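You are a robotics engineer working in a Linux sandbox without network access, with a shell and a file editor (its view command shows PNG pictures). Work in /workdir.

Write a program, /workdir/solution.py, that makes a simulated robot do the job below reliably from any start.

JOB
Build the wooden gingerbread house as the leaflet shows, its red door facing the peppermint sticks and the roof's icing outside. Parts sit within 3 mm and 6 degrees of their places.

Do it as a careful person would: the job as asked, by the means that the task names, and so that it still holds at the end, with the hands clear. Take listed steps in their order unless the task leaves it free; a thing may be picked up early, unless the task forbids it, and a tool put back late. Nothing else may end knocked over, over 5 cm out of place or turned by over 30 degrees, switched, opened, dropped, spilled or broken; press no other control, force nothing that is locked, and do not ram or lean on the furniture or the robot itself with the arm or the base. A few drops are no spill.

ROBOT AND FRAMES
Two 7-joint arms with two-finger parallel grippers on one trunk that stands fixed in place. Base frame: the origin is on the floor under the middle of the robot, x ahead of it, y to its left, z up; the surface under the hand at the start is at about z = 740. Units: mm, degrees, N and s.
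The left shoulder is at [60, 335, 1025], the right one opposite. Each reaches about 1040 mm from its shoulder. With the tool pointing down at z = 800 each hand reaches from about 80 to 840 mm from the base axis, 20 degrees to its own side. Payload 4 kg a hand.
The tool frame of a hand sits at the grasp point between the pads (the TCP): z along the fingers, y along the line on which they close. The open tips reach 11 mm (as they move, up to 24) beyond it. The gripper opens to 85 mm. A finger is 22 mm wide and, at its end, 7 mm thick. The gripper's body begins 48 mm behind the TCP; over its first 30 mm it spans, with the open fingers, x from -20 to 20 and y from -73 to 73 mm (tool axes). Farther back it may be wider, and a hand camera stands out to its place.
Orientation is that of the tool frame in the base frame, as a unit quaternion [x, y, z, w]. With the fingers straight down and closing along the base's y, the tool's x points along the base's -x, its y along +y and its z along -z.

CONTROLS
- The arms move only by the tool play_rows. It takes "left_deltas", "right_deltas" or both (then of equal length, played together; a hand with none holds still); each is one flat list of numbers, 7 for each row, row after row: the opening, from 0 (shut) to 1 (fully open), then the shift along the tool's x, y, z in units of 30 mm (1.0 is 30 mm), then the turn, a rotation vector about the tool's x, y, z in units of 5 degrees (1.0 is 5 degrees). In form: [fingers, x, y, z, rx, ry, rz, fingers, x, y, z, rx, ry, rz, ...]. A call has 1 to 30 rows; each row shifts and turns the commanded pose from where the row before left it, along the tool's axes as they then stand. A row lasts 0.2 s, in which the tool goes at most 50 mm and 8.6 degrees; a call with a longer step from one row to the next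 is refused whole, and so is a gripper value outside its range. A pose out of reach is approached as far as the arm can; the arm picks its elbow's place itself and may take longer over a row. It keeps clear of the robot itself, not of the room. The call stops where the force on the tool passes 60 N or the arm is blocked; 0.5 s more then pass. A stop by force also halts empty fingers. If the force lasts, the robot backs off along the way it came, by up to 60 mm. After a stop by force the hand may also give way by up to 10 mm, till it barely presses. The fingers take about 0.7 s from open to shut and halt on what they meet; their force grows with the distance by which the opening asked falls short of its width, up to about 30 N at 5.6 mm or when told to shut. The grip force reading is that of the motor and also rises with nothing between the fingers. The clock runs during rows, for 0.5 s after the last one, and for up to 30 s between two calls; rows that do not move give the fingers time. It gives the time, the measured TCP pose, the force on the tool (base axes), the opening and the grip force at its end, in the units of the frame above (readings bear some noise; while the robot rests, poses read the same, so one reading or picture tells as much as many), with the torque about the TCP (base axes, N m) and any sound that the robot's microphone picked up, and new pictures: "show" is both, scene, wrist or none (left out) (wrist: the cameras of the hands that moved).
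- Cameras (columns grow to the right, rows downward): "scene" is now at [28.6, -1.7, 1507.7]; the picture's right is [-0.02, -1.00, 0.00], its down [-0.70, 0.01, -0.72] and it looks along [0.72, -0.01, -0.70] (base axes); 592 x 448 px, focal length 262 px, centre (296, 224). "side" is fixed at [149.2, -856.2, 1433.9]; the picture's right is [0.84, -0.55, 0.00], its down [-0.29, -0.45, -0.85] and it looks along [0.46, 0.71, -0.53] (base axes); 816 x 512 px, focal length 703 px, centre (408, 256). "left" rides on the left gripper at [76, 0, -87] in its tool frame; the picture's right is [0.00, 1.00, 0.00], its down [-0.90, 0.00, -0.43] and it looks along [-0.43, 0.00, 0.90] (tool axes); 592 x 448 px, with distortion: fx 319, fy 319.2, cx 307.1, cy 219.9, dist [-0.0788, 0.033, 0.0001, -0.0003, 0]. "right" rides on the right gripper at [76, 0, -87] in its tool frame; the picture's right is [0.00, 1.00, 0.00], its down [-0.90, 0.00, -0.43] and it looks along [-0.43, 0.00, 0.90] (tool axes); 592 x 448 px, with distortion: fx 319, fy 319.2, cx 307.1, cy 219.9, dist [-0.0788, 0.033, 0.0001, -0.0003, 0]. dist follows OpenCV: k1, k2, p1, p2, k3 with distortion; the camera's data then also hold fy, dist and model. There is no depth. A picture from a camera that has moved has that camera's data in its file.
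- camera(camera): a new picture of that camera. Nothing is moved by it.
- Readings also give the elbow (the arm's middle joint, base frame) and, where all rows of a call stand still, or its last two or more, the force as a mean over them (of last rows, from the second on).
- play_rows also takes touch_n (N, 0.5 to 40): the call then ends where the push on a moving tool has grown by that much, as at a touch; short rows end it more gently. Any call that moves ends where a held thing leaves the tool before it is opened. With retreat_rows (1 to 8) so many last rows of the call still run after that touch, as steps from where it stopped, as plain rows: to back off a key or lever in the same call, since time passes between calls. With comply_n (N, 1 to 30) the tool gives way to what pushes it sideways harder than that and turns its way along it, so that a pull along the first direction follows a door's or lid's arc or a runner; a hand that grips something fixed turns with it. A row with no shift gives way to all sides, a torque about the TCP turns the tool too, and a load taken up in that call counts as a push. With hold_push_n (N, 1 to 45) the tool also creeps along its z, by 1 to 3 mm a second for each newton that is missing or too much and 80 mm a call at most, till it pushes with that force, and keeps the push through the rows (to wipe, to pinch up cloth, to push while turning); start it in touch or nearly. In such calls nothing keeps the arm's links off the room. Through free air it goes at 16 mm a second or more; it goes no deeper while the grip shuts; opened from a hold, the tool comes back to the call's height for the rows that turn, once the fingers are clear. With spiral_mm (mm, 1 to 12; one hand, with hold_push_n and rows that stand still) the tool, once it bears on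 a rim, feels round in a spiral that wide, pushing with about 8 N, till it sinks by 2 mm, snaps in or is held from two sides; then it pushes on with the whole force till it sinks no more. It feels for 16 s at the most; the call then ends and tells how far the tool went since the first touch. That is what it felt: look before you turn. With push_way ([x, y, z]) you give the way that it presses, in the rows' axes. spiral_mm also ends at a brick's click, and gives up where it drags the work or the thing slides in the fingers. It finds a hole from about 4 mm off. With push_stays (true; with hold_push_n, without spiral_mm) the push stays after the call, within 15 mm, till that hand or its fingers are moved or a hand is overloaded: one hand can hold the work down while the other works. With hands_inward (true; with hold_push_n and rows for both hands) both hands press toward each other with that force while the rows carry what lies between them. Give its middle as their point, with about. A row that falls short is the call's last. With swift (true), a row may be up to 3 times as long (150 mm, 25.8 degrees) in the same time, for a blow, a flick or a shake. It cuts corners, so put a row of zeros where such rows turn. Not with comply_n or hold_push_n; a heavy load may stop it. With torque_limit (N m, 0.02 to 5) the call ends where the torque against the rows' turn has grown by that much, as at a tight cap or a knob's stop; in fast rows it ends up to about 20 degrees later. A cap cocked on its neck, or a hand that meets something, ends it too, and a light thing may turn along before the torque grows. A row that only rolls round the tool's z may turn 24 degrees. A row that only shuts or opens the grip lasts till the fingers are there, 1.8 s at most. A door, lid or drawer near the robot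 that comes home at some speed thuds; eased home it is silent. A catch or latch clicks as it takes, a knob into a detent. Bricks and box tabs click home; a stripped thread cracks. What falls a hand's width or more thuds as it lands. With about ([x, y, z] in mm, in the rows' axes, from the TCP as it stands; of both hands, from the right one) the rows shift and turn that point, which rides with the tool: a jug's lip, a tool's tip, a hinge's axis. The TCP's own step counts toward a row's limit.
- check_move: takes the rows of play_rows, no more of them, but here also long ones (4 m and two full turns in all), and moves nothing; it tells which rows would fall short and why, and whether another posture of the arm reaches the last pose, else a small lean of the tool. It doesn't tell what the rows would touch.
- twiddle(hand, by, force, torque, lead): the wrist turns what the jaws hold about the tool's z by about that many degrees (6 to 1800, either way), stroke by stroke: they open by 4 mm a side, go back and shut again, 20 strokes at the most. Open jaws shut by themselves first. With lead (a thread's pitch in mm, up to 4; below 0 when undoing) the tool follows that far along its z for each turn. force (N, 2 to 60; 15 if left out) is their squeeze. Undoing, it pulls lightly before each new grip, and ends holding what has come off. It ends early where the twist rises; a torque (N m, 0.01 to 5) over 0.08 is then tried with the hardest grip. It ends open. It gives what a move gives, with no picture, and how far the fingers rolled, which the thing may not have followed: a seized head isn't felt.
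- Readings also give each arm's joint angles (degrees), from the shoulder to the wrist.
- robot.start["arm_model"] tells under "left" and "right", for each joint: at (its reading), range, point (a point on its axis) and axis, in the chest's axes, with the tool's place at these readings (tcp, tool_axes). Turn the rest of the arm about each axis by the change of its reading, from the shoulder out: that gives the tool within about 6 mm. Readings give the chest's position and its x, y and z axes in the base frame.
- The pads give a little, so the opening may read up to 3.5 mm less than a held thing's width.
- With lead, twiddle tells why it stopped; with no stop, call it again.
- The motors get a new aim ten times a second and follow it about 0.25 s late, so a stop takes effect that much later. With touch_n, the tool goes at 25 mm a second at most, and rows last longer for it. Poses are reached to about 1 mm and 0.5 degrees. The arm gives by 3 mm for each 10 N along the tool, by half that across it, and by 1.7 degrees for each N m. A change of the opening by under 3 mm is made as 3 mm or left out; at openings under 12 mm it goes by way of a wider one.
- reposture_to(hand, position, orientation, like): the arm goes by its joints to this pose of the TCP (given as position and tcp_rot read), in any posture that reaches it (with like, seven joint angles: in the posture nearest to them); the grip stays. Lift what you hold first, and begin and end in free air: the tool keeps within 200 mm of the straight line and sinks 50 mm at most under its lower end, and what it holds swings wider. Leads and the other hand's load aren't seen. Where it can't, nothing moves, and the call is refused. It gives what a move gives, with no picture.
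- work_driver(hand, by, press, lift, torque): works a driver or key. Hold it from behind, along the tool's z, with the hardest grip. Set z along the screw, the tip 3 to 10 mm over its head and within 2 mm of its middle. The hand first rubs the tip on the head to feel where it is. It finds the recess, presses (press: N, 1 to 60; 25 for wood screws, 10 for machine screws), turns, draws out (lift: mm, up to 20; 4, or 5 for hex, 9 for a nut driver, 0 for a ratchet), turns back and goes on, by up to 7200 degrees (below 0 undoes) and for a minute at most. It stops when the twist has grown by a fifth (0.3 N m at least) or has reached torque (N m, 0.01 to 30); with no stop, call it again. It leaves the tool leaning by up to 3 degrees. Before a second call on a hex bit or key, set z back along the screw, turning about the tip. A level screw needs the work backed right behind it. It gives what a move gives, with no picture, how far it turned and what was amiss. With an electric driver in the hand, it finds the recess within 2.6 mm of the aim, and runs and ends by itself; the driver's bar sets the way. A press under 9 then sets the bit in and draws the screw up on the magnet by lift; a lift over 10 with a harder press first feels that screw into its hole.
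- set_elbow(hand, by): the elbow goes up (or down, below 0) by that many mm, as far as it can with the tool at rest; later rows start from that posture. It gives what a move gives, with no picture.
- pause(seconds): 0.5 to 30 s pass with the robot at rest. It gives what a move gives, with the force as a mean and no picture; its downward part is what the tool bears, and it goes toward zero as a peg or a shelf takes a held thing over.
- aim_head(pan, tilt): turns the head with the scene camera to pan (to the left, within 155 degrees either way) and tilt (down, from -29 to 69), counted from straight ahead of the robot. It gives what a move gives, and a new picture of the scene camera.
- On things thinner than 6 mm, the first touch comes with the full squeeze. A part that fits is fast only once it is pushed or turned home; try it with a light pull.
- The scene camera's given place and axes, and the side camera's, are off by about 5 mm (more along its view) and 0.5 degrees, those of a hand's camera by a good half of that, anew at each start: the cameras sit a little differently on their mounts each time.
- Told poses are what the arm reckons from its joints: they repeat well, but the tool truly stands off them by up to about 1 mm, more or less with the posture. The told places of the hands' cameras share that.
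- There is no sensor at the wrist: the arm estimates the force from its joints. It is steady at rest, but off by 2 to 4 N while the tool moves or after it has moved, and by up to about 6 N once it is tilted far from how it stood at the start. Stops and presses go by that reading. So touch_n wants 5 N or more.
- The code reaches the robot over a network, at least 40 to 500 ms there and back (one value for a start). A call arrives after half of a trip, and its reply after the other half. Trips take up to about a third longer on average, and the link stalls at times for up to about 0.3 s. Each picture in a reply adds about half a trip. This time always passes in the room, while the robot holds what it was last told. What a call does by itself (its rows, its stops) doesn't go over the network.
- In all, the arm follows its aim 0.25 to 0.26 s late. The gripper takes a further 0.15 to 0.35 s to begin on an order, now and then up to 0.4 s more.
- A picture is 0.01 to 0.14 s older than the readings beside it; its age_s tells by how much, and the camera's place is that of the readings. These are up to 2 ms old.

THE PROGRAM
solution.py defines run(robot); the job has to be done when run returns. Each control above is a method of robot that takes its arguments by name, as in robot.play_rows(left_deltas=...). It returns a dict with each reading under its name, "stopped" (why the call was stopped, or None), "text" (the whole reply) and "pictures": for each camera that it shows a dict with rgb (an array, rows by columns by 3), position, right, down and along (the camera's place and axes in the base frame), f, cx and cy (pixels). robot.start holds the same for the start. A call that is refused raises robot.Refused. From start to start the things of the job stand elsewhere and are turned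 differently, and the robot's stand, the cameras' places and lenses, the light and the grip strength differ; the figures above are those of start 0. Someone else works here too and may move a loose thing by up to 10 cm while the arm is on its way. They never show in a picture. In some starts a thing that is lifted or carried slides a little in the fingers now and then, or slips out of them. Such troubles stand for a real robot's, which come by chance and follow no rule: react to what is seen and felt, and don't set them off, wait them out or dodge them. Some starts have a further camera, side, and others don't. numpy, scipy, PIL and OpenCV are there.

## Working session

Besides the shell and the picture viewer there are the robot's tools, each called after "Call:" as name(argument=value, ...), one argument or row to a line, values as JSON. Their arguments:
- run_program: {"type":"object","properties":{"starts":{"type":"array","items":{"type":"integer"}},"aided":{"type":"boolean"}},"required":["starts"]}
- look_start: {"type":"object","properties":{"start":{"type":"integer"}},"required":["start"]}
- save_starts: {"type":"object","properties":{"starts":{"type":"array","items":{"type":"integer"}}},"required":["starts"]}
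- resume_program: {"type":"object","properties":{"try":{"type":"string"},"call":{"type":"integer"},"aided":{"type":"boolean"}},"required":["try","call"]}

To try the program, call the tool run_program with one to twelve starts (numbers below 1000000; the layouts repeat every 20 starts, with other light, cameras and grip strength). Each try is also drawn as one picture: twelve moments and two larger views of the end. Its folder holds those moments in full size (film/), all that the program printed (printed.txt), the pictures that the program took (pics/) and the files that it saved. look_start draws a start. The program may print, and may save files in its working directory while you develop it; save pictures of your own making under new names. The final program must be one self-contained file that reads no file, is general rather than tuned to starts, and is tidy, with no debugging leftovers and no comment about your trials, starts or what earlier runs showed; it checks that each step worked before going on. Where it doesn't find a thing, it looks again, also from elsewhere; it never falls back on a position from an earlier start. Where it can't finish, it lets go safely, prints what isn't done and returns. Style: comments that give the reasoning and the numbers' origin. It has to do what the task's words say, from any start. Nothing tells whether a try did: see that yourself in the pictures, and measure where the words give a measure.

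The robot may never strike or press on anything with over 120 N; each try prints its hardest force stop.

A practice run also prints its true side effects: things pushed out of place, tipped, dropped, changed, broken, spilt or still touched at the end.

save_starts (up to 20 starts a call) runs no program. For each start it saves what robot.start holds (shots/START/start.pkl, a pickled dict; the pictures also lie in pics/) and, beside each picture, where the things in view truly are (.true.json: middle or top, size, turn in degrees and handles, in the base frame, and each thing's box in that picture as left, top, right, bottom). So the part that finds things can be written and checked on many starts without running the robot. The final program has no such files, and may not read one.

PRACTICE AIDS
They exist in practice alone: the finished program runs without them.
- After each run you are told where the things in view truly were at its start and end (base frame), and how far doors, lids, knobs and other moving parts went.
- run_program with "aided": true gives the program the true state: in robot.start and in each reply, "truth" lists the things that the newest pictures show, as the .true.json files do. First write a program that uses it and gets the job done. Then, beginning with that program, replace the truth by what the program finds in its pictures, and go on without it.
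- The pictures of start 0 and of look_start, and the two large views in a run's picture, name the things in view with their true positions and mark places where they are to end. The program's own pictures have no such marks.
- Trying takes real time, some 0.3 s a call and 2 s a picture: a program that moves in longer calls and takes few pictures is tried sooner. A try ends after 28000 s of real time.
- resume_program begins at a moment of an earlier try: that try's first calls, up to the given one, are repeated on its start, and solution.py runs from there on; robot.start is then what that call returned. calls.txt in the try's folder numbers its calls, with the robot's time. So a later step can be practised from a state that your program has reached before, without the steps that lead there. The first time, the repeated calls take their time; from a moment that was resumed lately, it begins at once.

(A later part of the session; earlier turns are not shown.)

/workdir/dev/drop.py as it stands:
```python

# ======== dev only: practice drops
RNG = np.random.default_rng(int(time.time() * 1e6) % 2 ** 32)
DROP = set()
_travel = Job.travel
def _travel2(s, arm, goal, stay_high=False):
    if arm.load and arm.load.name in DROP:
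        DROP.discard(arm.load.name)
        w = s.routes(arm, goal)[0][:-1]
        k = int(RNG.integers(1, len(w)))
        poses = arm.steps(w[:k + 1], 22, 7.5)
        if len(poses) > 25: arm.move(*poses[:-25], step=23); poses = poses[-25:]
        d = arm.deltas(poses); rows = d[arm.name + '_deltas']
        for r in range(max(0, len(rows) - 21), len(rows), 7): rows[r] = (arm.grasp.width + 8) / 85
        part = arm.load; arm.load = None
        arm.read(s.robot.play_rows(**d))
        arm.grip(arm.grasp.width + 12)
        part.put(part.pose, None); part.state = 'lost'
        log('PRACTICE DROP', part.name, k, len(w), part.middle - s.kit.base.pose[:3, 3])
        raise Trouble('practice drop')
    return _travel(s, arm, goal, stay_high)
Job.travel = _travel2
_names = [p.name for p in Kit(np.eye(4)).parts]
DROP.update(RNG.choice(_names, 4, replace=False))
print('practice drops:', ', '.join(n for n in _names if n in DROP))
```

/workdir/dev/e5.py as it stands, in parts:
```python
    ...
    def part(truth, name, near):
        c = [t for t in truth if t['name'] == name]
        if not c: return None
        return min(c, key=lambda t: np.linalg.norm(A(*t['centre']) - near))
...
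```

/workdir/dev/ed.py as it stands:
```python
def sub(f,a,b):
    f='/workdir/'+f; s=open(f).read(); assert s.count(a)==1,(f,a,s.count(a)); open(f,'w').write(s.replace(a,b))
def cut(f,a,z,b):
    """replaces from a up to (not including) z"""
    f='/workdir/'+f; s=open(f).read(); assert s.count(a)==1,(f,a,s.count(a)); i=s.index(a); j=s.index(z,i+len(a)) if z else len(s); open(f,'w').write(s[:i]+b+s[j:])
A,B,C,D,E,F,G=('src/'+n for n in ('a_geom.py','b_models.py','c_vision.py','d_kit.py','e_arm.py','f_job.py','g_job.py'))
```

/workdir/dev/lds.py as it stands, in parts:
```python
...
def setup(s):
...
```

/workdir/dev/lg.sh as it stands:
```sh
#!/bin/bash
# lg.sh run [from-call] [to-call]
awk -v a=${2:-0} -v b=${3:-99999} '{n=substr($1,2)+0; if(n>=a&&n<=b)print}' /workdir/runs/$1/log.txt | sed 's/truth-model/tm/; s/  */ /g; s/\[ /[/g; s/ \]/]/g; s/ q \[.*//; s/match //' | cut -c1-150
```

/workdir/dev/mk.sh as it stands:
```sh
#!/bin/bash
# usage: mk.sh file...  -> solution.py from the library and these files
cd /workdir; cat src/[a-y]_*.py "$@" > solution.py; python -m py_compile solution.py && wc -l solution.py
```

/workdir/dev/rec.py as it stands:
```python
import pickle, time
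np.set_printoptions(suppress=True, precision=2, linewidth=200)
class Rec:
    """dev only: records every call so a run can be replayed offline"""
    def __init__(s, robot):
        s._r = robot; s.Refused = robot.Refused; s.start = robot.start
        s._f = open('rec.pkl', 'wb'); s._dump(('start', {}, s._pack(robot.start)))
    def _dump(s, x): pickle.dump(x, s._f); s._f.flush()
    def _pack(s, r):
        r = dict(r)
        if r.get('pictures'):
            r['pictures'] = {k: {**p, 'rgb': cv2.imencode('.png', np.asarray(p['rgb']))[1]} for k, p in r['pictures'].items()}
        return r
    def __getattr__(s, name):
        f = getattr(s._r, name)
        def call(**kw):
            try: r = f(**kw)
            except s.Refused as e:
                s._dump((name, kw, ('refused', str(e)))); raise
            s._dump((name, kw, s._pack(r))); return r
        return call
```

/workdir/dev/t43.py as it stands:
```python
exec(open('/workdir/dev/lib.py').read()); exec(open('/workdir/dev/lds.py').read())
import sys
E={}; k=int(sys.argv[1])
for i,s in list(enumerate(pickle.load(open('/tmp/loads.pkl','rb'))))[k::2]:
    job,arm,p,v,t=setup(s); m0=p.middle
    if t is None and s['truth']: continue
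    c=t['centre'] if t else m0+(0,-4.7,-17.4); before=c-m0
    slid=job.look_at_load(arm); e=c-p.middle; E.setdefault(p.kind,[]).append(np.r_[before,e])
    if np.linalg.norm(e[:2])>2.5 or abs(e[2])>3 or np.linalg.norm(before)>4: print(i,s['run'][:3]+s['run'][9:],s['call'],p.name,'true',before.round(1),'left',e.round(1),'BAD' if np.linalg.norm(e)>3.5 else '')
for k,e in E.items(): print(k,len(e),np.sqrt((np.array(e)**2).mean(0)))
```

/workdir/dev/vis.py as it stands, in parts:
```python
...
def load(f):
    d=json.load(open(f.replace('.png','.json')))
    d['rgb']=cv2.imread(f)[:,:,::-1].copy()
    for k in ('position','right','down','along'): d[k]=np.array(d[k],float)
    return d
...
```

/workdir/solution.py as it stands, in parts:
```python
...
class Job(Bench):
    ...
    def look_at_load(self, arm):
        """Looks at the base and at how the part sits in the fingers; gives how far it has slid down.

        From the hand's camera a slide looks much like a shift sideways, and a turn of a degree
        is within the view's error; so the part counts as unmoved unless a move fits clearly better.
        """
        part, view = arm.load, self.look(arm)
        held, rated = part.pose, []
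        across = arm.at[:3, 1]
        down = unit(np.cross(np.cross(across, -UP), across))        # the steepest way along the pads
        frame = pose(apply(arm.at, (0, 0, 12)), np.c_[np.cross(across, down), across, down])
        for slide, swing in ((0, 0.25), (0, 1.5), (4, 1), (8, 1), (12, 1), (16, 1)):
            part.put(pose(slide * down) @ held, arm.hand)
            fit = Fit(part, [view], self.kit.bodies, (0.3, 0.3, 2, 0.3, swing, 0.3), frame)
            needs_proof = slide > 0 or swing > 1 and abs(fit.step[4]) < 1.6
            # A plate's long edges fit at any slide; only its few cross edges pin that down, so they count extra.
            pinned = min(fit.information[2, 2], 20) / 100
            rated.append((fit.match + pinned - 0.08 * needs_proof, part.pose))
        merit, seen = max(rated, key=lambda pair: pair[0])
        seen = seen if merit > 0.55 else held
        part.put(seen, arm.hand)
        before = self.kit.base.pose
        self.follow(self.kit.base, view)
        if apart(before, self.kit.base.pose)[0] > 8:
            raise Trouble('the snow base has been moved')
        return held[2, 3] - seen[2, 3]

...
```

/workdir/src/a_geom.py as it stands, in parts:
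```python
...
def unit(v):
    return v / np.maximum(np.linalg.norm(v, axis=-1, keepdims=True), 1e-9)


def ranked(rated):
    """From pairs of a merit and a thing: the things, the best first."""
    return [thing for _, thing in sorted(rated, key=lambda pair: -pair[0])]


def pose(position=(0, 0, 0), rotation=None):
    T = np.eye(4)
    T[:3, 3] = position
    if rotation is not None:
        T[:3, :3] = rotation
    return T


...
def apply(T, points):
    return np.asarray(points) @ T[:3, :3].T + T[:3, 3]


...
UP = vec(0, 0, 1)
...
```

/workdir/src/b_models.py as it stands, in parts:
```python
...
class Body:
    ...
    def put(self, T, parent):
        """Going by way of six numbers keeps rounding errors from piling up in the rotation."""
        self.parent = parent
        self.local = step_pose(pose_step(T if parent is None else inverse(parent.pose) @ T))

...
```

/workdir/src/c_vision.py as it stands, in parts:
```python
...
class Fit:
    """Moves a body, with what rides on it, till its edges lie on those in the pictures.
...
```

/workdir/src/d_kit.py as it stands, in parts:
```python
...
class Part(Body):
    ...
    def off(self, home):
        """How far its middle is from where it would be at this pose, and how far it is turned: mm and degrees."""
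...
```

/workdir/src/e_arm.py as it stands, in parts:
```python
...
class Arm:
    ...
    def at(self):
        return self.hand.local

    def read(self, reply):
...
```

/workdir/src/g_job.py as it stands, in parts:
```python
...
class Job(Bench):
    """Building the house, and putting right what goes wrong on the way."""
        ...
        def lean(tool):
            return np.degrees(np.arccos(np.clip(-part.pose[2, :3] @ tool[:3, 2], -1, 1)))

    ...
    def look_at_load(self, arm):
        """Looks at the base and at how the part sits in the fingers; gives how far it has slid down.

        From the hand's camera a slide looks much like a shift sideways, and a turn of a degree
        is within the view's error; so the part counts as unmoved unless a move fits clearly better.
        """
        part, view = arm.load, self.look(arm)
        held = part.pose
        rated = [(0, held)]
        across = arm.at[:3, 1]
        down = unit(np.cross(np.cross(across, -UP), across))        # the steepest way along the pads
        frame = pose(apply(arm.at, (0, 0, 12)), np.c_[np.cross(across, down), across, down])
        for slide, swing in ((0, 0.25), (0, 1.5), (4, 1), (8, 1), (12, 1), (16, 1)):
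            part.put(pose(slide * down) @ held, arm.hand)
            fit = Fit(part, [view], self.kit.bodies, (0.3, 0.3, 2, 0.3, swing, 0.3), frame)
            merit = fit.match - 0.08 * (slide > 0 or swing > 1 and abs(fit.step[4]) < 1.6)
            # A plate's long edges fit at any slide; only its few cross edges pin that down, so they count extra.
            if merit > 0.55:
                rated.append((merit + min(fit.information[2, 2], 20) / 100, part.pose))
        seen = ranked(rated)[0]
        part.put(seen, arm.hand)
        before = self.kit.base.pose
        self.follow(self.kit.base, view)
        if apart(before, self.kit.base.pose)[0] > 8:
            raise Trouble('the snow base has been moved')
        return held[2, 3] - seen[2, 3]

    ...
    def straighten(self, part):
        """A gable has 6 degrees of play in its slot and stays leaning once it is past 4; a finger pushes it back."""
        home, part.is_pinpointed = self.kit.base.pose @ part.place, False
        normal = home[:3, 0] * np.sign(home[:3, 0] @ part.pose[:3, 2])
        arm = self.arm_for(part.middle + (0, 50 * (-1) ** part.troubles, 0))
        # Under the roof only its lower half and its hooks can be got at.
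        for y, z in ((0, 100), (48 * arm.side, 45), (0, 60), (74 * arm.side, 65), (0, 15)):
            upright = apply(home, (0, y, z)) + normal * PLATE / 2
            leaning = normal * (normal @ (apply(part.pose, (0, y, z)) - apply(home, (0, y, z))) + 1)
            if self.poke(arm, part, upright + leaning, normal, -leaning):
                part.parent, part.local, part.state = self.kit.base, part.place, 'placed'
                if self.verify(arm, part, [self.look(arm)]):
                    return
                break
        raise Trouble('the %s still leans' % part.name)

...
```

```bash
cd /workdir && cat dev/lds.py | head -20; cat > dev/t51.py <<'EOF'
exec(open('/workdir/dev/lib.py').read()); exec(open('/workdir/dev/lds.py').read())
import sys
k=int(sys.argv[1]); OUT=[]; FITS=[]
_f=Fit.__init__
def f2(s,body,*a,**kw):
    _f(s,body,*a,**kw)
    if isinstance(body,Part): FITS.append((s.match,s.count,s.step,s.information[2,2],s.information[4,4],body.pose))
Fit.__init__=f2
Job.follow=lambda *a,**k: None
for i,s in list(enumerate(pickle.load(open('/tmp/loads.pkl','rb'))))[k::2]:
    job,arm,p,v,t=setup(s); m0=p.middle; held=p.pose
    if t is None and s['truth']: continue
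    c=t['centre'] if t else m0+(0,-4.7,-17.4)
    FITS.clear(); job.look_at_load(arm)
    OUT.append(dict(i=i,run=s['run'][:3]+s['run'][9:],call=s['call'],name=p.name,kind=p.kind,before=c-m0,tilt=t and t['tilt'],
        fits=[(m,n,st,a,b,c-apply(T,p.shape.middle)) for m,n,st,a,b,T in FITS]))
pickle.dump(OUT,open(f'/tmp/hyp{k}.pkl','wb'))
EOF
python dev/t51.py 0 & python dev/t51.py 1; wait; cat > dev/t52.py <<'EOF'
import pickle,numpy as np
np.set_printoptions(suppress=True,precision=1)
D=sorted(pickle.load(open('/tmp/hyp0.pkl','rb'))+pickle.load(open('/tmp/hyp1.pkl','rb')),key=lambda d:d['i'])
if __name__=='__main__':
  for d in D:
    if d['i'] in (402,403,404,461,388,490,501,279,90,382) or d['kind']=='gumdrop' and d['fits'][0][0]<0.6:
        print(d['i'],d['run'],d['name'],d['before'],' | '.join('%.2f p%.0f s%.1f e%.0f'%(m,a,st[4],e[2]) for m,n,st,a,b,e in d['fits']))
  for kind in ('gable','wall','roof','chimney','stick','tree','gumdrop'):
    print(kind,np.percentile([d['fits'][0][0] for d in D if d['kind']==kind and abs(d['before'][2])<3],[0,5,25,50,100])*100)
EOF
python dev/t52.py | cut -c1-200
```

```text
KEY={'wall': 'side wall', 'roof': 'roof', 'stick': 'stick', 'tree': 'tree'}
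class R0: start=pickle.load(open('/workdir/shots/0/start.pkl','rb'))
def setup(s):
    job=Job(R0()); job.lay_out(s['base']); kit=job.kit; arm=job.left if s['arm']=='left' else job.right
    v=View({**s['pic'],'rgb':cv2.imdecode(s['pic']['rgb'],-1)},*s['cal'])
    arm.hand.local=v.told@inverse(Arm.CAMERA); arm.hand.shape=gripper(round(s['width'])); v.hands=[arm.hand]
    for p in kit.parts:
        if p.name==s['name']: break
        p.parent,p.local,p.state=kit.base,p.place,'placed'
    g=placing_grasps(p,arm.side)[0]; p.parent,p.local,p.state=arm.hand,inverse(g.pose),'held'; arm.load,arm.grasp=p,g
    try: job.follow(kit.base,v)
    except Trouble: pass
    job.look=lambda a:v; job.follow=lambda *a:None
    c=[t for t in s['truth'] or [] if KEY.get(p.kind,p.name) in t['name']]
    t=min(c,key=lambda t:np.linalg.norm(t['centre']-p.middle)) if c else None
    if t and np.linalg.norm(t['centre']-p.middle)>30: t=None
    return job,arm,p,v,t
15 01541 red gumdrop [-0.2 -0.6  0.1] 0.55 p56 s-0.0 e-1 | 0.51 p57 s-0.4 e-1 | 0.64 p56 s-0.1 e-1 | 0.04 p4 s-0.2 e6 | 0.07 p4 s-0.2 e8 | 0.05 p0 s-0.0 e15
36 01544 yellow gumdrop [0.3 0.6 0.4] 0.51 p39 s-0.1 e0 | 0.52 p36 s-1.0 e0 | 0.48 p33 s-0.8 e1 | 0.06 p2 s-0.2 e4 | 0.11 p1 s-0.3 e7 | 0.05 p0 s-0.2 e13
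90 01654 left wall [0.3 0.1 1.9] 0.62 p3 s0.0 e3 | 0.64 p4 s0.1 e3 | 0.66 p4 s0.7 e5 | 0.64 p0 s0.3 e8 | 0.67 p0 s0.4 e10 | 0.55 p0 s0.5 e14
117 01749 yellow gumdrop [-0.9 -0.8 -0.1] 0.58 p44 s-0.1 e-0 | 0.55 p39 s-0.8 e-0 | 0.56 p38 s-0.6 e-0 | 0.12 p6 s-0.4 e5 | 0.10 p2 s-0.3 e6 | 0.09 p1 s-0.5 e9
118 01749 green gumdrop [ 0.2 -0.3  0.8] 0.57 p57 s-0.0 e-1 | 0.58 p53 s-0.5 e-1 | 0.08 p7 s-0.0 e5 | 0.05 p4 s0.1 e8 | 0.13 p14 s-0.2 e10 | 0.02 p3 s-0.4 e13
131 01757 yellow gumdrop [-0.   0.1  0.6] 0.60 p48 s-0.0 e-1 | 0.60 p46 s-0.5 e-0 | 0.56 p41 s-0.6 e-0 | 0.10 p7 s-0.2 e5 | 0.07 p2 s-0.3 e7 | 0.02 p0 s-0.0 e17
141 01830 yellow gumdrop [-0.5 -0.1  1.6] 0.53 p42 s-0.1 e0 | 0.44 p29 s-2.1 e1 | 0.11 p6 s-0.3 e3 | 0.09 p4 s-0.1 e6 | 0.03 p3 s-0.2 e10 | 0.05 p0 s-0.1 e18
151 01831 red gumdrop [0.1 1.3 0.8] 0.49 p40 s-0.1 e0 | 0.54 p39 s-1.1 e0 | 0.57 p42 s-1.0 e0 | 0.16 p3 s-0.1 e7 | 0.08 p5 s-0.3 e9 | 0.16 p2 s-0.1 e16
189 02037 red gumdrop [-0.5  1.   1.1] 0.48 p32 s-0.0 e0 | 0.49 p32 s-1.6 e1 | 0.49 p32 s-0.7 e0 | 0.19 p8 s-0.3 e7 | 0.11 p4 s0.0 e13 | 0.13 p3 s-0.2 e15
190 02037 yellow gumdrop [-0.3  0.   1. ] 0.45 p37 s-0.1 e-0 | 0.45 p33 s-1.2 e0 | 0.24 p16 s-0.7 e1 | 0.09 p4 s-0.3 e4 | 0.13 p8 s-0.3 e8 | 0.05 p1 s-0.3 e13
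204 02038 yellow gumdrop [0.2 0.6 1.6] 0.43 p28 s-0.1 e1 | 0.44 p28 s-2.2 e1 | 0.49 p29 s-1.6 e1 | 0.11 p4 s-0.3 e7 | 0.10 p4 s-0.2 e12 | 0.12 p2 s-0.3 e13
218 02055 yellow gumdrop [-1.4  0.7  1. ] 0.40 p26 s-0.1 e2 | 0.50 p25 s-1.6 e2 | 0.51 p25 s-1.3 e2 | 0.09 p9 s-0.0 e9 | 0.07 p8 s-0.3 e9 | 0.07 p5 s-0.3 e14
232 02056 yellow gumdrop [-1.3 -0.3  1.7] 0.47 p28 s-0.1 e3 | 0.64 p26 s-1.9 e3 | 0.58 p28 s-1.5 e3 | 0.29 p17 s-1.0 e4 | 0.03 p0 s-0.4 e9 | 0.01 p0 s-0.0 e18
242 02132 yellow gumdrop [ 1.2 -0.3  0.3] 0.56 p39 s-0.0 e-1 | 0.57 p35 s-0.9 e-0 | 0.50 p26 s-1.8 e1 | 0.16 p7 s-0.3 e3 | 0.08 p2 s-0.5 e7 | 0.12 p2 s0.1 e17
252 02133 red gumdrop [-0.6 -0.7  1.8] 0.43 p28 s-0.1 e1 | 0.46 p25 s-1.2 e1 | 0.45 p26 s-1.1 e2 | 0.12 p11 s-0.1 e9 | 0.10 p7 s-0.4 e10 | 0.11 p3 s-0.2 e16
262 02134 yellow gumdrop [0.7 0.  1.8] 0.56 p55 s-0.1 e-0 | 0.60 p51 s-0.9 e0 | 0.12 p10 s-0.6 e1 | 0.04 p4 s-0.1 e7 | 0.07 p1 s-0.1 e13 | 0.05 p1 s-0.1 e17
279 02360 right roof panel [ -4.4  -3.8 -14.5] 0.56 p1 s0.0 e-12 | 0.57 p1 s0.9 e-12 | 0.72 p6 s0.1 e-6 | 0.72 p6 s0.1 e-6 | 0.74 p4 s0.5 e-5 | 0.83 p22 s1.6 e1
287 02360 yellow gumdrop [ 1.  -0.2 -0.6] 0.47 p35 s-0.1 e-0 | 0.53 p33 s-1.5 e-0 | 0.48 p32 s-1.2 e-0 | 0.05 p4 s-0.2 e6 | 0.10 p2 s-0.3 e7 | 0.06 p3 s-0.4 e10
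301 02363 yellow gumdrop [0.6 0.6 0.2] 0.51 p48 s-0.0 e-1 | 0.50 p44 s-0.1 e-1 | 0.53 p41 s-0.5 e-1 | 0.11 p5 s-0.2 e5 | 0.11 p12 s-0.2 e10 | 0.06 p4 s-0.1 e14
314 02370 red gumdrop [-0.4  0.3  1.1] 0.52 p31 s-0.1 e0 | 0.57 p31 s-1.4 e0 | 0.52 p33 s-1.1 e1 | 0.03 p0 s-0.3 e7 | 0.02 p0 s-0.1 e13 | 0.07 p0 s-0.1 e17
315 02370 yellow gumdrop [-0.5  0.7  0.9] 0.47 p33 s-0.0 e0 | 0.49 p33 s-1.1 e0 | 0.47 p31 s-0.9 e1 | 0.10 p4 s-0.3 e4 | 0.07 p1 s-0.4 e6 | 0.05 p0 s0.0 e17
328 02371 red gumdrop [-0.2  0.1  1.3] 0.51 p42 s-0.1 e-0 | 0.51 p36 s-1.2 e-0 | 0.57 p35 s-1.0 e0 | 0.04 p3 s-0.3 e5 | 0.13 p5 s-0.3 e9 | 0.17 p2 s-0.4 e12
329 02371 yellow gumdrop [-1.3 -0.6  0.6] 0.51 p29 s-0.1 e1 | 0.38 p19 s-1.4 e1 | 0.40 p22 s-1.1 e1 | 0.09 p4 s-0.3 e5 | 0.09 p3 s-0.3 e10 | 0.16 p2 s-0.2 e13
343 02372 yellow gumdrop [-0.5  1.   1.1] 0.48 p40 s-0.0 e-0 | 0.48 p39 s-0.5 e-0 | 0.33 p21 s-0.9 e1 | 0.06 p3 s-0.3 e4 | 0.04 p1 s-0.3 e8 | 0.02 p0 s-0.2 e16
356 02373 red gumdrop [0.  0.3 0.4] 0.59 p41 s-0.1 e-1 | 0.53 p36 s-1.5 e-1 | 0.42 p30 s-1.1 e-0 | 0.00 p0 s-0.0 e8 | 0.05 p0 s-0.1 e13 | 0.06 p1 s-0.3 e12
357 02373 yellow gumdrop [-0.4  0.1  0.6] 0.51 p52 s-0.1 e-1 | 0.52 p50 s-0.8 e-1 | 0.06 p3 s-0.0 e4 | 0.02 p1 s-0.1 e7 | 0.04 p0 s-0.1 e13 | 0.02 p0 s-0.0 e17
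370 02374 red gumdrop [ 0.1 -0.5 -0. ] 0.46 p35 s-0.0 e-0 | 0.49 p35 s-1.1 e-0 | 0.47 p33 s-0.8 e0 | 0.08 p3 s-0.0 e7 | 0.08 p5 s-0.4 e7 | 0.11 p3 s-0.2 e13
371 02374 yellow gumdrop [-0.1 -0.4  1. ] 0.50 p44 s-0.1 e-1 | 0.54 p45 s-0.7 e-1 | 0.15 p5 s-0.5 e2 | 0.10 p4 s-0.2 e6 | 0.07 p2 s-0.4 e8 | 0.05 p1 s-0.3 e13
382 02375 left tree [-0.5 -0.6 -9.5] 0.79 p0 s-0.0 e-9 | 0.79 p0 s-0.4 e-9 | 0.80 p0 s-0.1 e-5 | 0.70 p0 s-0.1 e-1 | 0.87 p12 s-0.0 e2 | 0.75 p0 s-0.0 e7
385 02375 yellow gumdrop [-0.6 -0.7  0.5] 0.49 p34 s-0.1 e0 | 0.43 p26 s-1.9 e1 | 0.39 p27 s-0.9 e1 | 0.14 p8 s-0.3 e4 | 0.17 p7 s-0.3 e8 | 0.10 p1 s-0.1 e15
388 02599 door gable [-0.9  0.7  0.6] 0.94 p6 s-0.2 e2 | 0.99 p6 s-2.1 e4 | 0.99 p6 s-2.1 e4 | 0.97 p6 s-2.2 e4 | 0.90 p1 s-2.3 e7 | 0.82 p2 s-1.5 e12
398 02599 red gumdrop [-1.4  0.7  0.9] 0.47 p31 s-0.0 e1 | 0.47 p26 s-1.3 e1 | 0.51 p30 s-1.1 e1 | 0.18 p11 s-0.3 e7 | 0.13 p11 s-0.2 e10 | 0.10 p3 s-0.2 e13
399 02599 yellow gumdrop [-1.9 -0.   0.9] 0.48 p24 s-0.1 e2 | 0.54 p29 s-2.2 e3 | 0.53 p26 s-1.5 e3 | 0.10 p6 s-0.4 e5 | 0.14 p4 s-0.2 e10 | 0.16 p3 s-0.5 e10
402 02499 right roof panel [  0.   -4.7 -17.4] 0.43 p0 s-0.0 e-17 | 0.45 p0 s-0.7 e-17 | 0.50 p4 s1.9 e-11 | 0.49 p6 s1.3 e-8 | 0.47 p4 s0.5 e-3 | 0.56 p22 s-0.3 e0
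403 02499 right roof panel [  0.   -4.7 -17.4] 0.48 p1 s0.0 e-17 | 0.47 p1 s0.4 e-17 | 0.53 p4 s1.6 e-9 | 0.48 p5 s1.3 e-8 | 0.50 p2 s0.4 e-3 | 0.55 p21 s-0.0 e0
404 02499 right roof panel [  0.   -4.7 -17.4] 0.46 p0 s0.0 e-17 | 0.47 p0 s0.4 e-17 | 0.50 p3 s1.6 e-9 | 0.50 p7 s1.3 e-8 | 0.48 p2 s0.4 e-3 | 0.54 p21 s-0.0 e-0
417 026100 yellow gumdrop [-0.4  0.3  1. ] 0.35 p30 s-0.1 e0 | 0.53 p29 s-2.6 e1 | 0.53 p32 s-2.0 e2 | 0.08 p3 s-0.2 e4 | 0.08 p2 s-0.3 e8 | 0.05 p1 s-0.5 e10
430 026101 red gumdrop [0.2 0.3 1. ] 0.50 p34 s-0.0 e1 | 0.52 p33 s-0.3 e1 | 0.50 p30 s-0.9 e1 | 0.12 p8 s0.0 e10 | 0.13 p5 s0.1 e14 | 0.16 p5 s-0.3 e15
431 026101 yellow gumdrop [-0.4 -0.2  2.4] 0.51 p48 s-0.0 e1 | 0.61 p39 s0.0 e1 | 0.48 p29 s-1.8 e3 | 0.06 p2 s-0.1 e9 | 0.06 p3 s-0.3 e8 | 0.02 p0 s-0.0 e19
445 026103 yellow gumdrop [0.  0.2 1.2] 0.42 p28 s-0.1 e1 | 0.46 p28 s-1.6 e1 | 0.46 p28 s-1.1 e1 | 0.05 p3 s-0.1 e6 | 0.00 p0 s-0.0 e13 | 0.11 p6 s0.3 e19
459 026107 yellow gumdrop [-0.4  0.7  1.1] 0.43 p24 s-0.1 e1 | 0.40 p19 s-1.1 e2 | 0.45 p23 s-1.3 e2 | 0.11 p4 s-0.3 e5 | 0.07 p2 s-0.5 e7 | 0.09 p1 s-0.1 e17
461 026111 window gable [  0.3  -0.1 -14.7] 0.98 p3 s-0.2 e-7 | 0.97 p3 s-1.0 e-6 | 0.98 p3 s-1.0 e-6 | 0.98 p1 s-0.5 e-3 | 1.00 p6 s0.2 e1 | 1.00 p6 s0.0 e1
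472 026111 red gumdrop [-0.4  0.1  1.6] 0.54 p32 s-0.0 e0 | 0.54 p30 s-0.7 e0 | 0.49 p29 s-0.7 e1 | 0.07 p1 s-0.2 e6 | 0.08 p1 s-0.3 e9 | 0.07 p2 s-0.4 e12
473 026111 yellow gumdrop [ 0.4 -0.2 -2.6] 0.54 p39 s-0.0 e-0 | 0.54 p39 s-0.0 e-0 | 0.54 p38 s-0.1 e0 | 0.41 p23 s-1.0 e1 | 0.09 p2 s-0.2 e6 | 0.10 p1 s-0.2 e9
486 026114 red gumdrop [-0.8  0.3  1.7] 0.48 p29 s-0.0 e2 | 0.48 p28 s-1.1 e2 | 0.44 p26 s-0.6 e2 | 0.06 p0 s-0.2 e7 | 0.08 p1 s-0.2 e11 | 0.11 p2 s-0.2 e15
487 026114 yellow gumdrop [-0.6 -0.1  0.6] 0.56 p50 s-0.0 e-0 | 0.61 p48 s-0.7 e-0 | 0.60 p46 s-0.6 e0 | 0.08 p7 s-0.2 e6 | 0.03 p0 s-0.0 e13 | 0.06 p1 s-0.1 e14
490 026115 door gable [-0.3  0.7  2.7] 0.95 p10 s0.1 e3 | 0.95 p10 s0.4 e3 | 0.94 p10 s0.3 e3 | 0.86 p1 s1.3 e7 | 0.79 p5 s2.4 e12 | 0.77 p5 s2.0 e13
501 026115 yellow gumdrop [-0.2  0.6  3.6] 0.35 p35 s-0.1 e2 | 0.42 p35 s-2.2 e2 | 0.05 p4 s-0.2 e6 | 0.05 p0 s-0.1 e11 | 0.08 p2 s-0.2 e14 | 0.15 p12 s0.1 e19
502 026115 green gumdrop [-0.7  0.7  3.2] 0.59 p83 s0.0 e2 | 0.57 p84 s0.4 e1 | 0.57 p44 s-1.6 e3 | 0.04 p2 s-0.1 e10 | 0.07 p4 s-0.1 e11 | 0.04 p1 s-0.3 e15
515 026119 yellow gumdrop [-1.3  1.6 -0.2] 0.40 p23 s-0.1 e0 | 0.43 p20 s-1.3 e0 | 0.41 p22 s-0.9 e1 | 0.08 p7 s-0.2 e4 | 0.11 p3 s-0.4 e7 | 0.07 p1 s-0.4 e10
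525 027122 yellow gumdrop [ 0.3 -0.6  1.7] 0.45 p42 s-0.1 e-0 | 0.52 p38 s-1.1 e-0 | 0.04 p3 s-0.1 e5 | 0.02 p2 s-0.2 e6 | 0.00 p0 s-0.0 e14 | 0.02 p0 s0.0 e18
534 027125 red gumdrop [-0.6  1.1  2.1] 0.59 p51 s0.0 e1 | 0.57 p51 s0.0 e1 | 0.60 p48 s-0.0 e1 | 0.07 p1 s-0.1 e9 | 0.10 p4 s-0.4 e9 | 0.11 p3 s-0.5 e12
535 027125 yellow gumdrop [-0.3  0.3  1.3] 0.38 p20 s-0.0 e1 | 0.39 p20 s-1.6 e2 | 0.40 p22 s-1.1 e2 | 0.12 p5 s-0.3 e5 | 0.10 p5 s-0.3 e11 | 0.10 p1 s-0.2 e14
546 027126 yellow gumdrop [-0.2 -0.4  1.2] 0.39 p31 s-0.1 e0 | 0.44 p26 s-1.5 e1 | 0.13 p12 s-0.1 e5 | 0.08 p11 s-0.2 e6 | 0.03 p1 s-0.2 e10 | 0.05 p1 s-0.3 e12
557 027133 yellow gumdrop [ 0.5 -0.5  1.3] 0.50 p44 s-0.0 e-1 | 0.57 p42 s-1.3 e-0 | 0.20 p11 s-0.5 e2 | 0.12 p6 s-0.2 e4 | 0.05 p1 s-0.3 e10 | 0.10 p3 s-0.2 e15
575 029128 red gumdrop [-1.  -0.3  1.6] 0.58 p58 s0.0 e1 | 0.60 p60 s0.4 e1 | 0.62 p53 s0.3 e1 | 0.07 p1 s-0.2 e5 | 0.10 p2 s-0.2 e9 | 0.15 p2 s-0.4 e12
576 029128 yellow gumdrop [-1.  -0.4  1.5] 0.43 p27 s-0.1 e1 | 0.57 p28 s-2.2 e2 | 0.55 p32 s-1.9 e2 | 0.12 p3 s-0.6 e3 | 0.07 p1 s-0.4 e8 | 0.05 p1 s-0.4 e12
586 030139 yellow gumdrop [-1.9 -0.4  0.9] 0.44 p29 s-0.1 e1 | 0.48 p25 s-2.2 e2 | 0.45 p30 s-1.8 e2 | 0.06 p6 s-0.3 e4 | 0.04 p0 s-0.1 e13 | 0.05 p0 s-0.0 e17
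gable [ 72.1  91.5  94.9  96.2 100. ]
wall [41.7 55.9 59.4 63.6 93. ]
roof [48.5 52.2 61.3 78.2 94.1]
chimney [49.2 51.2 56.3 57.8 61.4]
stick [68.6 71.8 74.8 77.9 85.5]
tree [ 75.9  84.9  88.9  93.5 100. ]
gumdrop [35.3 41.7 50.  60.4 80.4]
```

```bash
cd /workdir && cat > /tmp/e.py <<'EOF'
exec(open('dev/ed.py').read())
cut(G, """        held = part.pose
        rated = [(0, held)]
""", "        part.put(seen, arm.hand)\n", """        held, rated = part.pose, []
        across = arm.at[:3, 1]
        down = unit(np.cross(np.cross(across, -UP), across))        # the steepest way along the pads
        frame = pose(apply(arm.at, (0, 0, 12)), np.c_[np.cross(across, down), across, down])
        for slide, swing in ((0, 0.25), (0, 1.5), (4, 1), (8, 1), (12, 1), (16, 1)):
            part.put(pose(slide * down) @ held, arm.hand)
            swing = 0.25 if part.kind == 'gumdrop' else swing       # it is too round to show a turn
            fit = Fit(part, [view], self.kit.bodies, (0.3, 0.3, 2, 0.3, swing, 0.3), frame)
            needs_proof = slide > 0 or swing > 1 and abs(fit.step[4]) < 1.6
            # A plate's long edges fit at any slide; only its few cross edges pin that down, so they count extra.
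            pinned = min(fit.information[2, 2], 20) / 100
            rated.append((fit.match + pinned - 0.08 * needs_proof, part.pose if fit.match > 0.5 else held))
        seen = ranked(rated)[0]
""")
sub(G, """        normal = home[:3, 0] * np.sign(home[:3, 0] @ part.pose[:3, 2])
""", """        normal = home[:3, 0] * np.sign(home[:3, 0] @ part.pose[:3, 2])
        # A roof panel drags the other gable along, so under one the two are left to share the lean.
        is_roofed = any(p.kind == 'roof' and p.off(self.kit.base.pose @ p.place)[0] < 20 for p in self.kit.parts)
""")
sub(G, "normal, -leaning):", "normal, -leaning * (0.6 if is_roofed else 1)):")
EOF
python /tmp/e.py; awk 'length>120' src/*.py; (python dev/t43.py 0 > /tmp/o0.txt &  python dev/t43.py 1 > /tmp/o1.txt; wait); cat /tmp/o0.txt /tmp/o1.txt | grep -v "true.*[0-9]\] $" | cut -c1-130; dev/lg.sh 030_start139 774 990 | grep "best\|TROUBLE\|GRASP\|hand_over\|set_down\|fetch" | cut -c1-135 | head -40
```

```text
20 01542 146 left wall true [ 1.7 -0.2 -3.9] left [ 1.7 -0.3 -0. ] 
388 02599 80 door gable true [-0.9  0.7  0.6] left [-1.1 -0.9  3.8] BAD
404 02499 211 right roof panel true [  0.   -4.7 -17.4] left [-0.1  0.  -0. ] 
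gable 53 [0.7  0.84 1.09 0.72 0.73 1.44]
roof 51 [0.74 1.47 4.96 0.65 0.58 0.65]
stick 34 [0.85 0.59 1.03 0.67 0.61 0.94]
tree 36 [0.79 0.71 3.38 0.82 0.71 1.05]
wall 52 [0.81 0.53 1.14 0.81 0.61 1.35]
chimney 11 [0.48 0.83 2.56 0.48 0.71 1.18]
gumdrop 57 [0.8  0.55 1.38 0.76 0.55 0.89]
279 02360 163 right roof panel true [ -4.4  -3.8 -14.5] left [-3.3  0.3  1.3] BAD
403 02499 201 right roof panel true [  0.   -4.7 -17.4] left [-0.1  0.   0. ] 
461 026111 57 window gable true [  0.3  -0.1 -14.7] left [ 0.1 -0.4 -6.9] BAD
501 026115 384 yellow gumdrop true [-0.2  0.6  3.6] left [-0.2  0.6  3.6] BAD
wall 51 [0.71 0.6  1.17 0.67 0.61 1.34]
roof 56 [0.9  1.42 4.72 0.73 0.5  0.7 ]
stick 34 [0.65 0.65 1.13 0.55 0.67 0.86]
gable 51 [0.58 0.72 2.41 0.63 0.59 1.91]
tree 37 [0.58 0.76 1.17 0.56 0.75 0.95]
gumdrop 43 [0.72 0.59 1.28 0.68 0.63 0.96]
chimney 22 [0.62 0.74 0.91 0.61 0.69 1.1 ]
[774 1240] TROUBLE in insert the yellow gumdrop does not go into its hole
[778 1250] hand_over right
[793 1275] best yellow gumdrop 0.23 n 95 at [350.21 28.89 943.76] tilt 59 tm [-2.21 -3.89 1.24] yaw 56.0 tilt 67
[793 1275] best yellow gumdrop 0.27 n 83 at [339.68 12.3 957.51] tilt 63 tm [8.32 12.7 -12.51] yaw 56.0 tilt 67
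[793 1275] best yellow gumdrop 0.32 n 94 at [339.24 12.1 956.96] tilt 60 tm [8.76 12.9 -11.96] yaw 56.0 tilt 67
[794 1280] TROUBLE in hand_over the yellow gumdrop is not seen in the fingers
[800 1298] hand_over right
[810 1315] best yellow gumdrop 0.24 n 110 at [349.54 -228.58 922.15] tilt 70 tm [0.46 -4.42 3.85] yaw 90.0 tilt 85
[810 1315] best yellow gumdrop 0.54 n 112 at [350.46 -233.77 926.54] tilt 84 tm [-0.46 0.77 -0.54] yaw 90.0 tilt 85
[810 1315] best yellow gumdrop 0.54 n 105 at [350.5 -233.73 926.57] tilt 84 tm [-0.5 0.73 -0.57] yaw 90.0 tilt 85
[811 1321] TROUBLE in hand_over the yellow gumdrop has moved in the fingers
[817 1336] hand_over right
[832 1352] best yellow gumdrop 0.72 n 103 at [348.77 -229.76 903.41] tilt 94 tm [0.23 -0.24 0.59] yaw 112.0 tilt 94
[835 1355] GRASP w 8/24 tip [1. -10. -13.] yaw 197 lean [-33. -0.] 
[848 1372] hand_over left
[858 1382] best yellow gumdrop 0.74 n 65 at [349.19 -230.82 903.34] tilt 78 tm [-0.19 0.82 0.66] yaw 178.0 tilt 79
[861 1384] GRASP w 21/36 tip [0. -1. 6.] yaw -89 lean [66. 3.] placing
[876 1411] TROUBLE in insert the right hand fell short of its aim
[876 1411] set_down right
[906 1460] best yellow gumdrop 0.12 n 200 at [409.25 -353.53 787.11] tilt 29 tm [-0.25 -7.47 -5.11] yaw -141.0 tilt 94
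[906 1460] best yellow gumdrop 0.70 n 233 at [408.87 -360.74 782.4] tilt 93 tm [0.13 -0.26 -0.4] yaw -141.0 tilt 94
[906 1460] best yellow gumdrop 0.70 n 225 at [408.79 -360.9 782.45] tilt 93 tm [0.21 -0.1 -0.45] yaw -141.0 tilt 94
[906 1460] fetch yellow gumdrop
[911 1483] GRASP w 22/40 tip [-7. -3. 13.] yaw -227 lean [2. 2.] 
[916 1491] hand_over right
[929 1512] TROUBLE in hand_over the left elbow would meet the wall
[936 1534] hand_over right
[946 1545] best yellow gumdrop 0.68 n 68 at [349.28 -227.97 903.4] tilt 45 tm [-0.28 -0.03 0.6] yaw 55.0 tilt 48
[946 1545] best yellow gumdrop 0.73 n 77 at [349.42 -227.89 903.62] tilt 46 tm [-0.42 -0.11 0.38] yaw 55.0 tilt 48
[946 1545] best yellow gumdrop 0.70 n 74 at [349.64 -227.59 902.86] tilt 41 tm [-0.64 -0.41 1.14] yaw 55.0 tilt 48
[949 1552] GRASP w 21/36 tip [-1. 1. 6.] yaw 27 lean [-35. -17.] placing
[953 1559] TROUBLE in take the fingers did not get hold of the yellow gumdrop
[954 1560] TROUBLE in hand_over the fingers did not get hold of the yellow gumdrop
[956 1564] hand_over right
[965 1572] best yellow gumdrop 0.90 n 70 at [349.84 -235.57 899.93] tilt 49 tm [-0.84 -0.43 0.07] yaw 53.0 tilt 50
[968 1576] GRASP w 21/36 tip [-1. 1. 6.] yaw 26 lean [-44. -19.] placing
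[971 1581] TROUBLE in take the fingers did not get hold of the yellow gumdrop
[972 1582] TROUBLE in hand_over the fingers did not get hold of the yellow gumdrop
[975 1597] hand_over right
[986 1615] TROUBLE in hand_over the left elbow would meet the wall
```

```bash
cd /workdir && dev/mk.sh dev/rec.py dev/dbg.py dev/drop.py
```

```text
2226 solution.py
```

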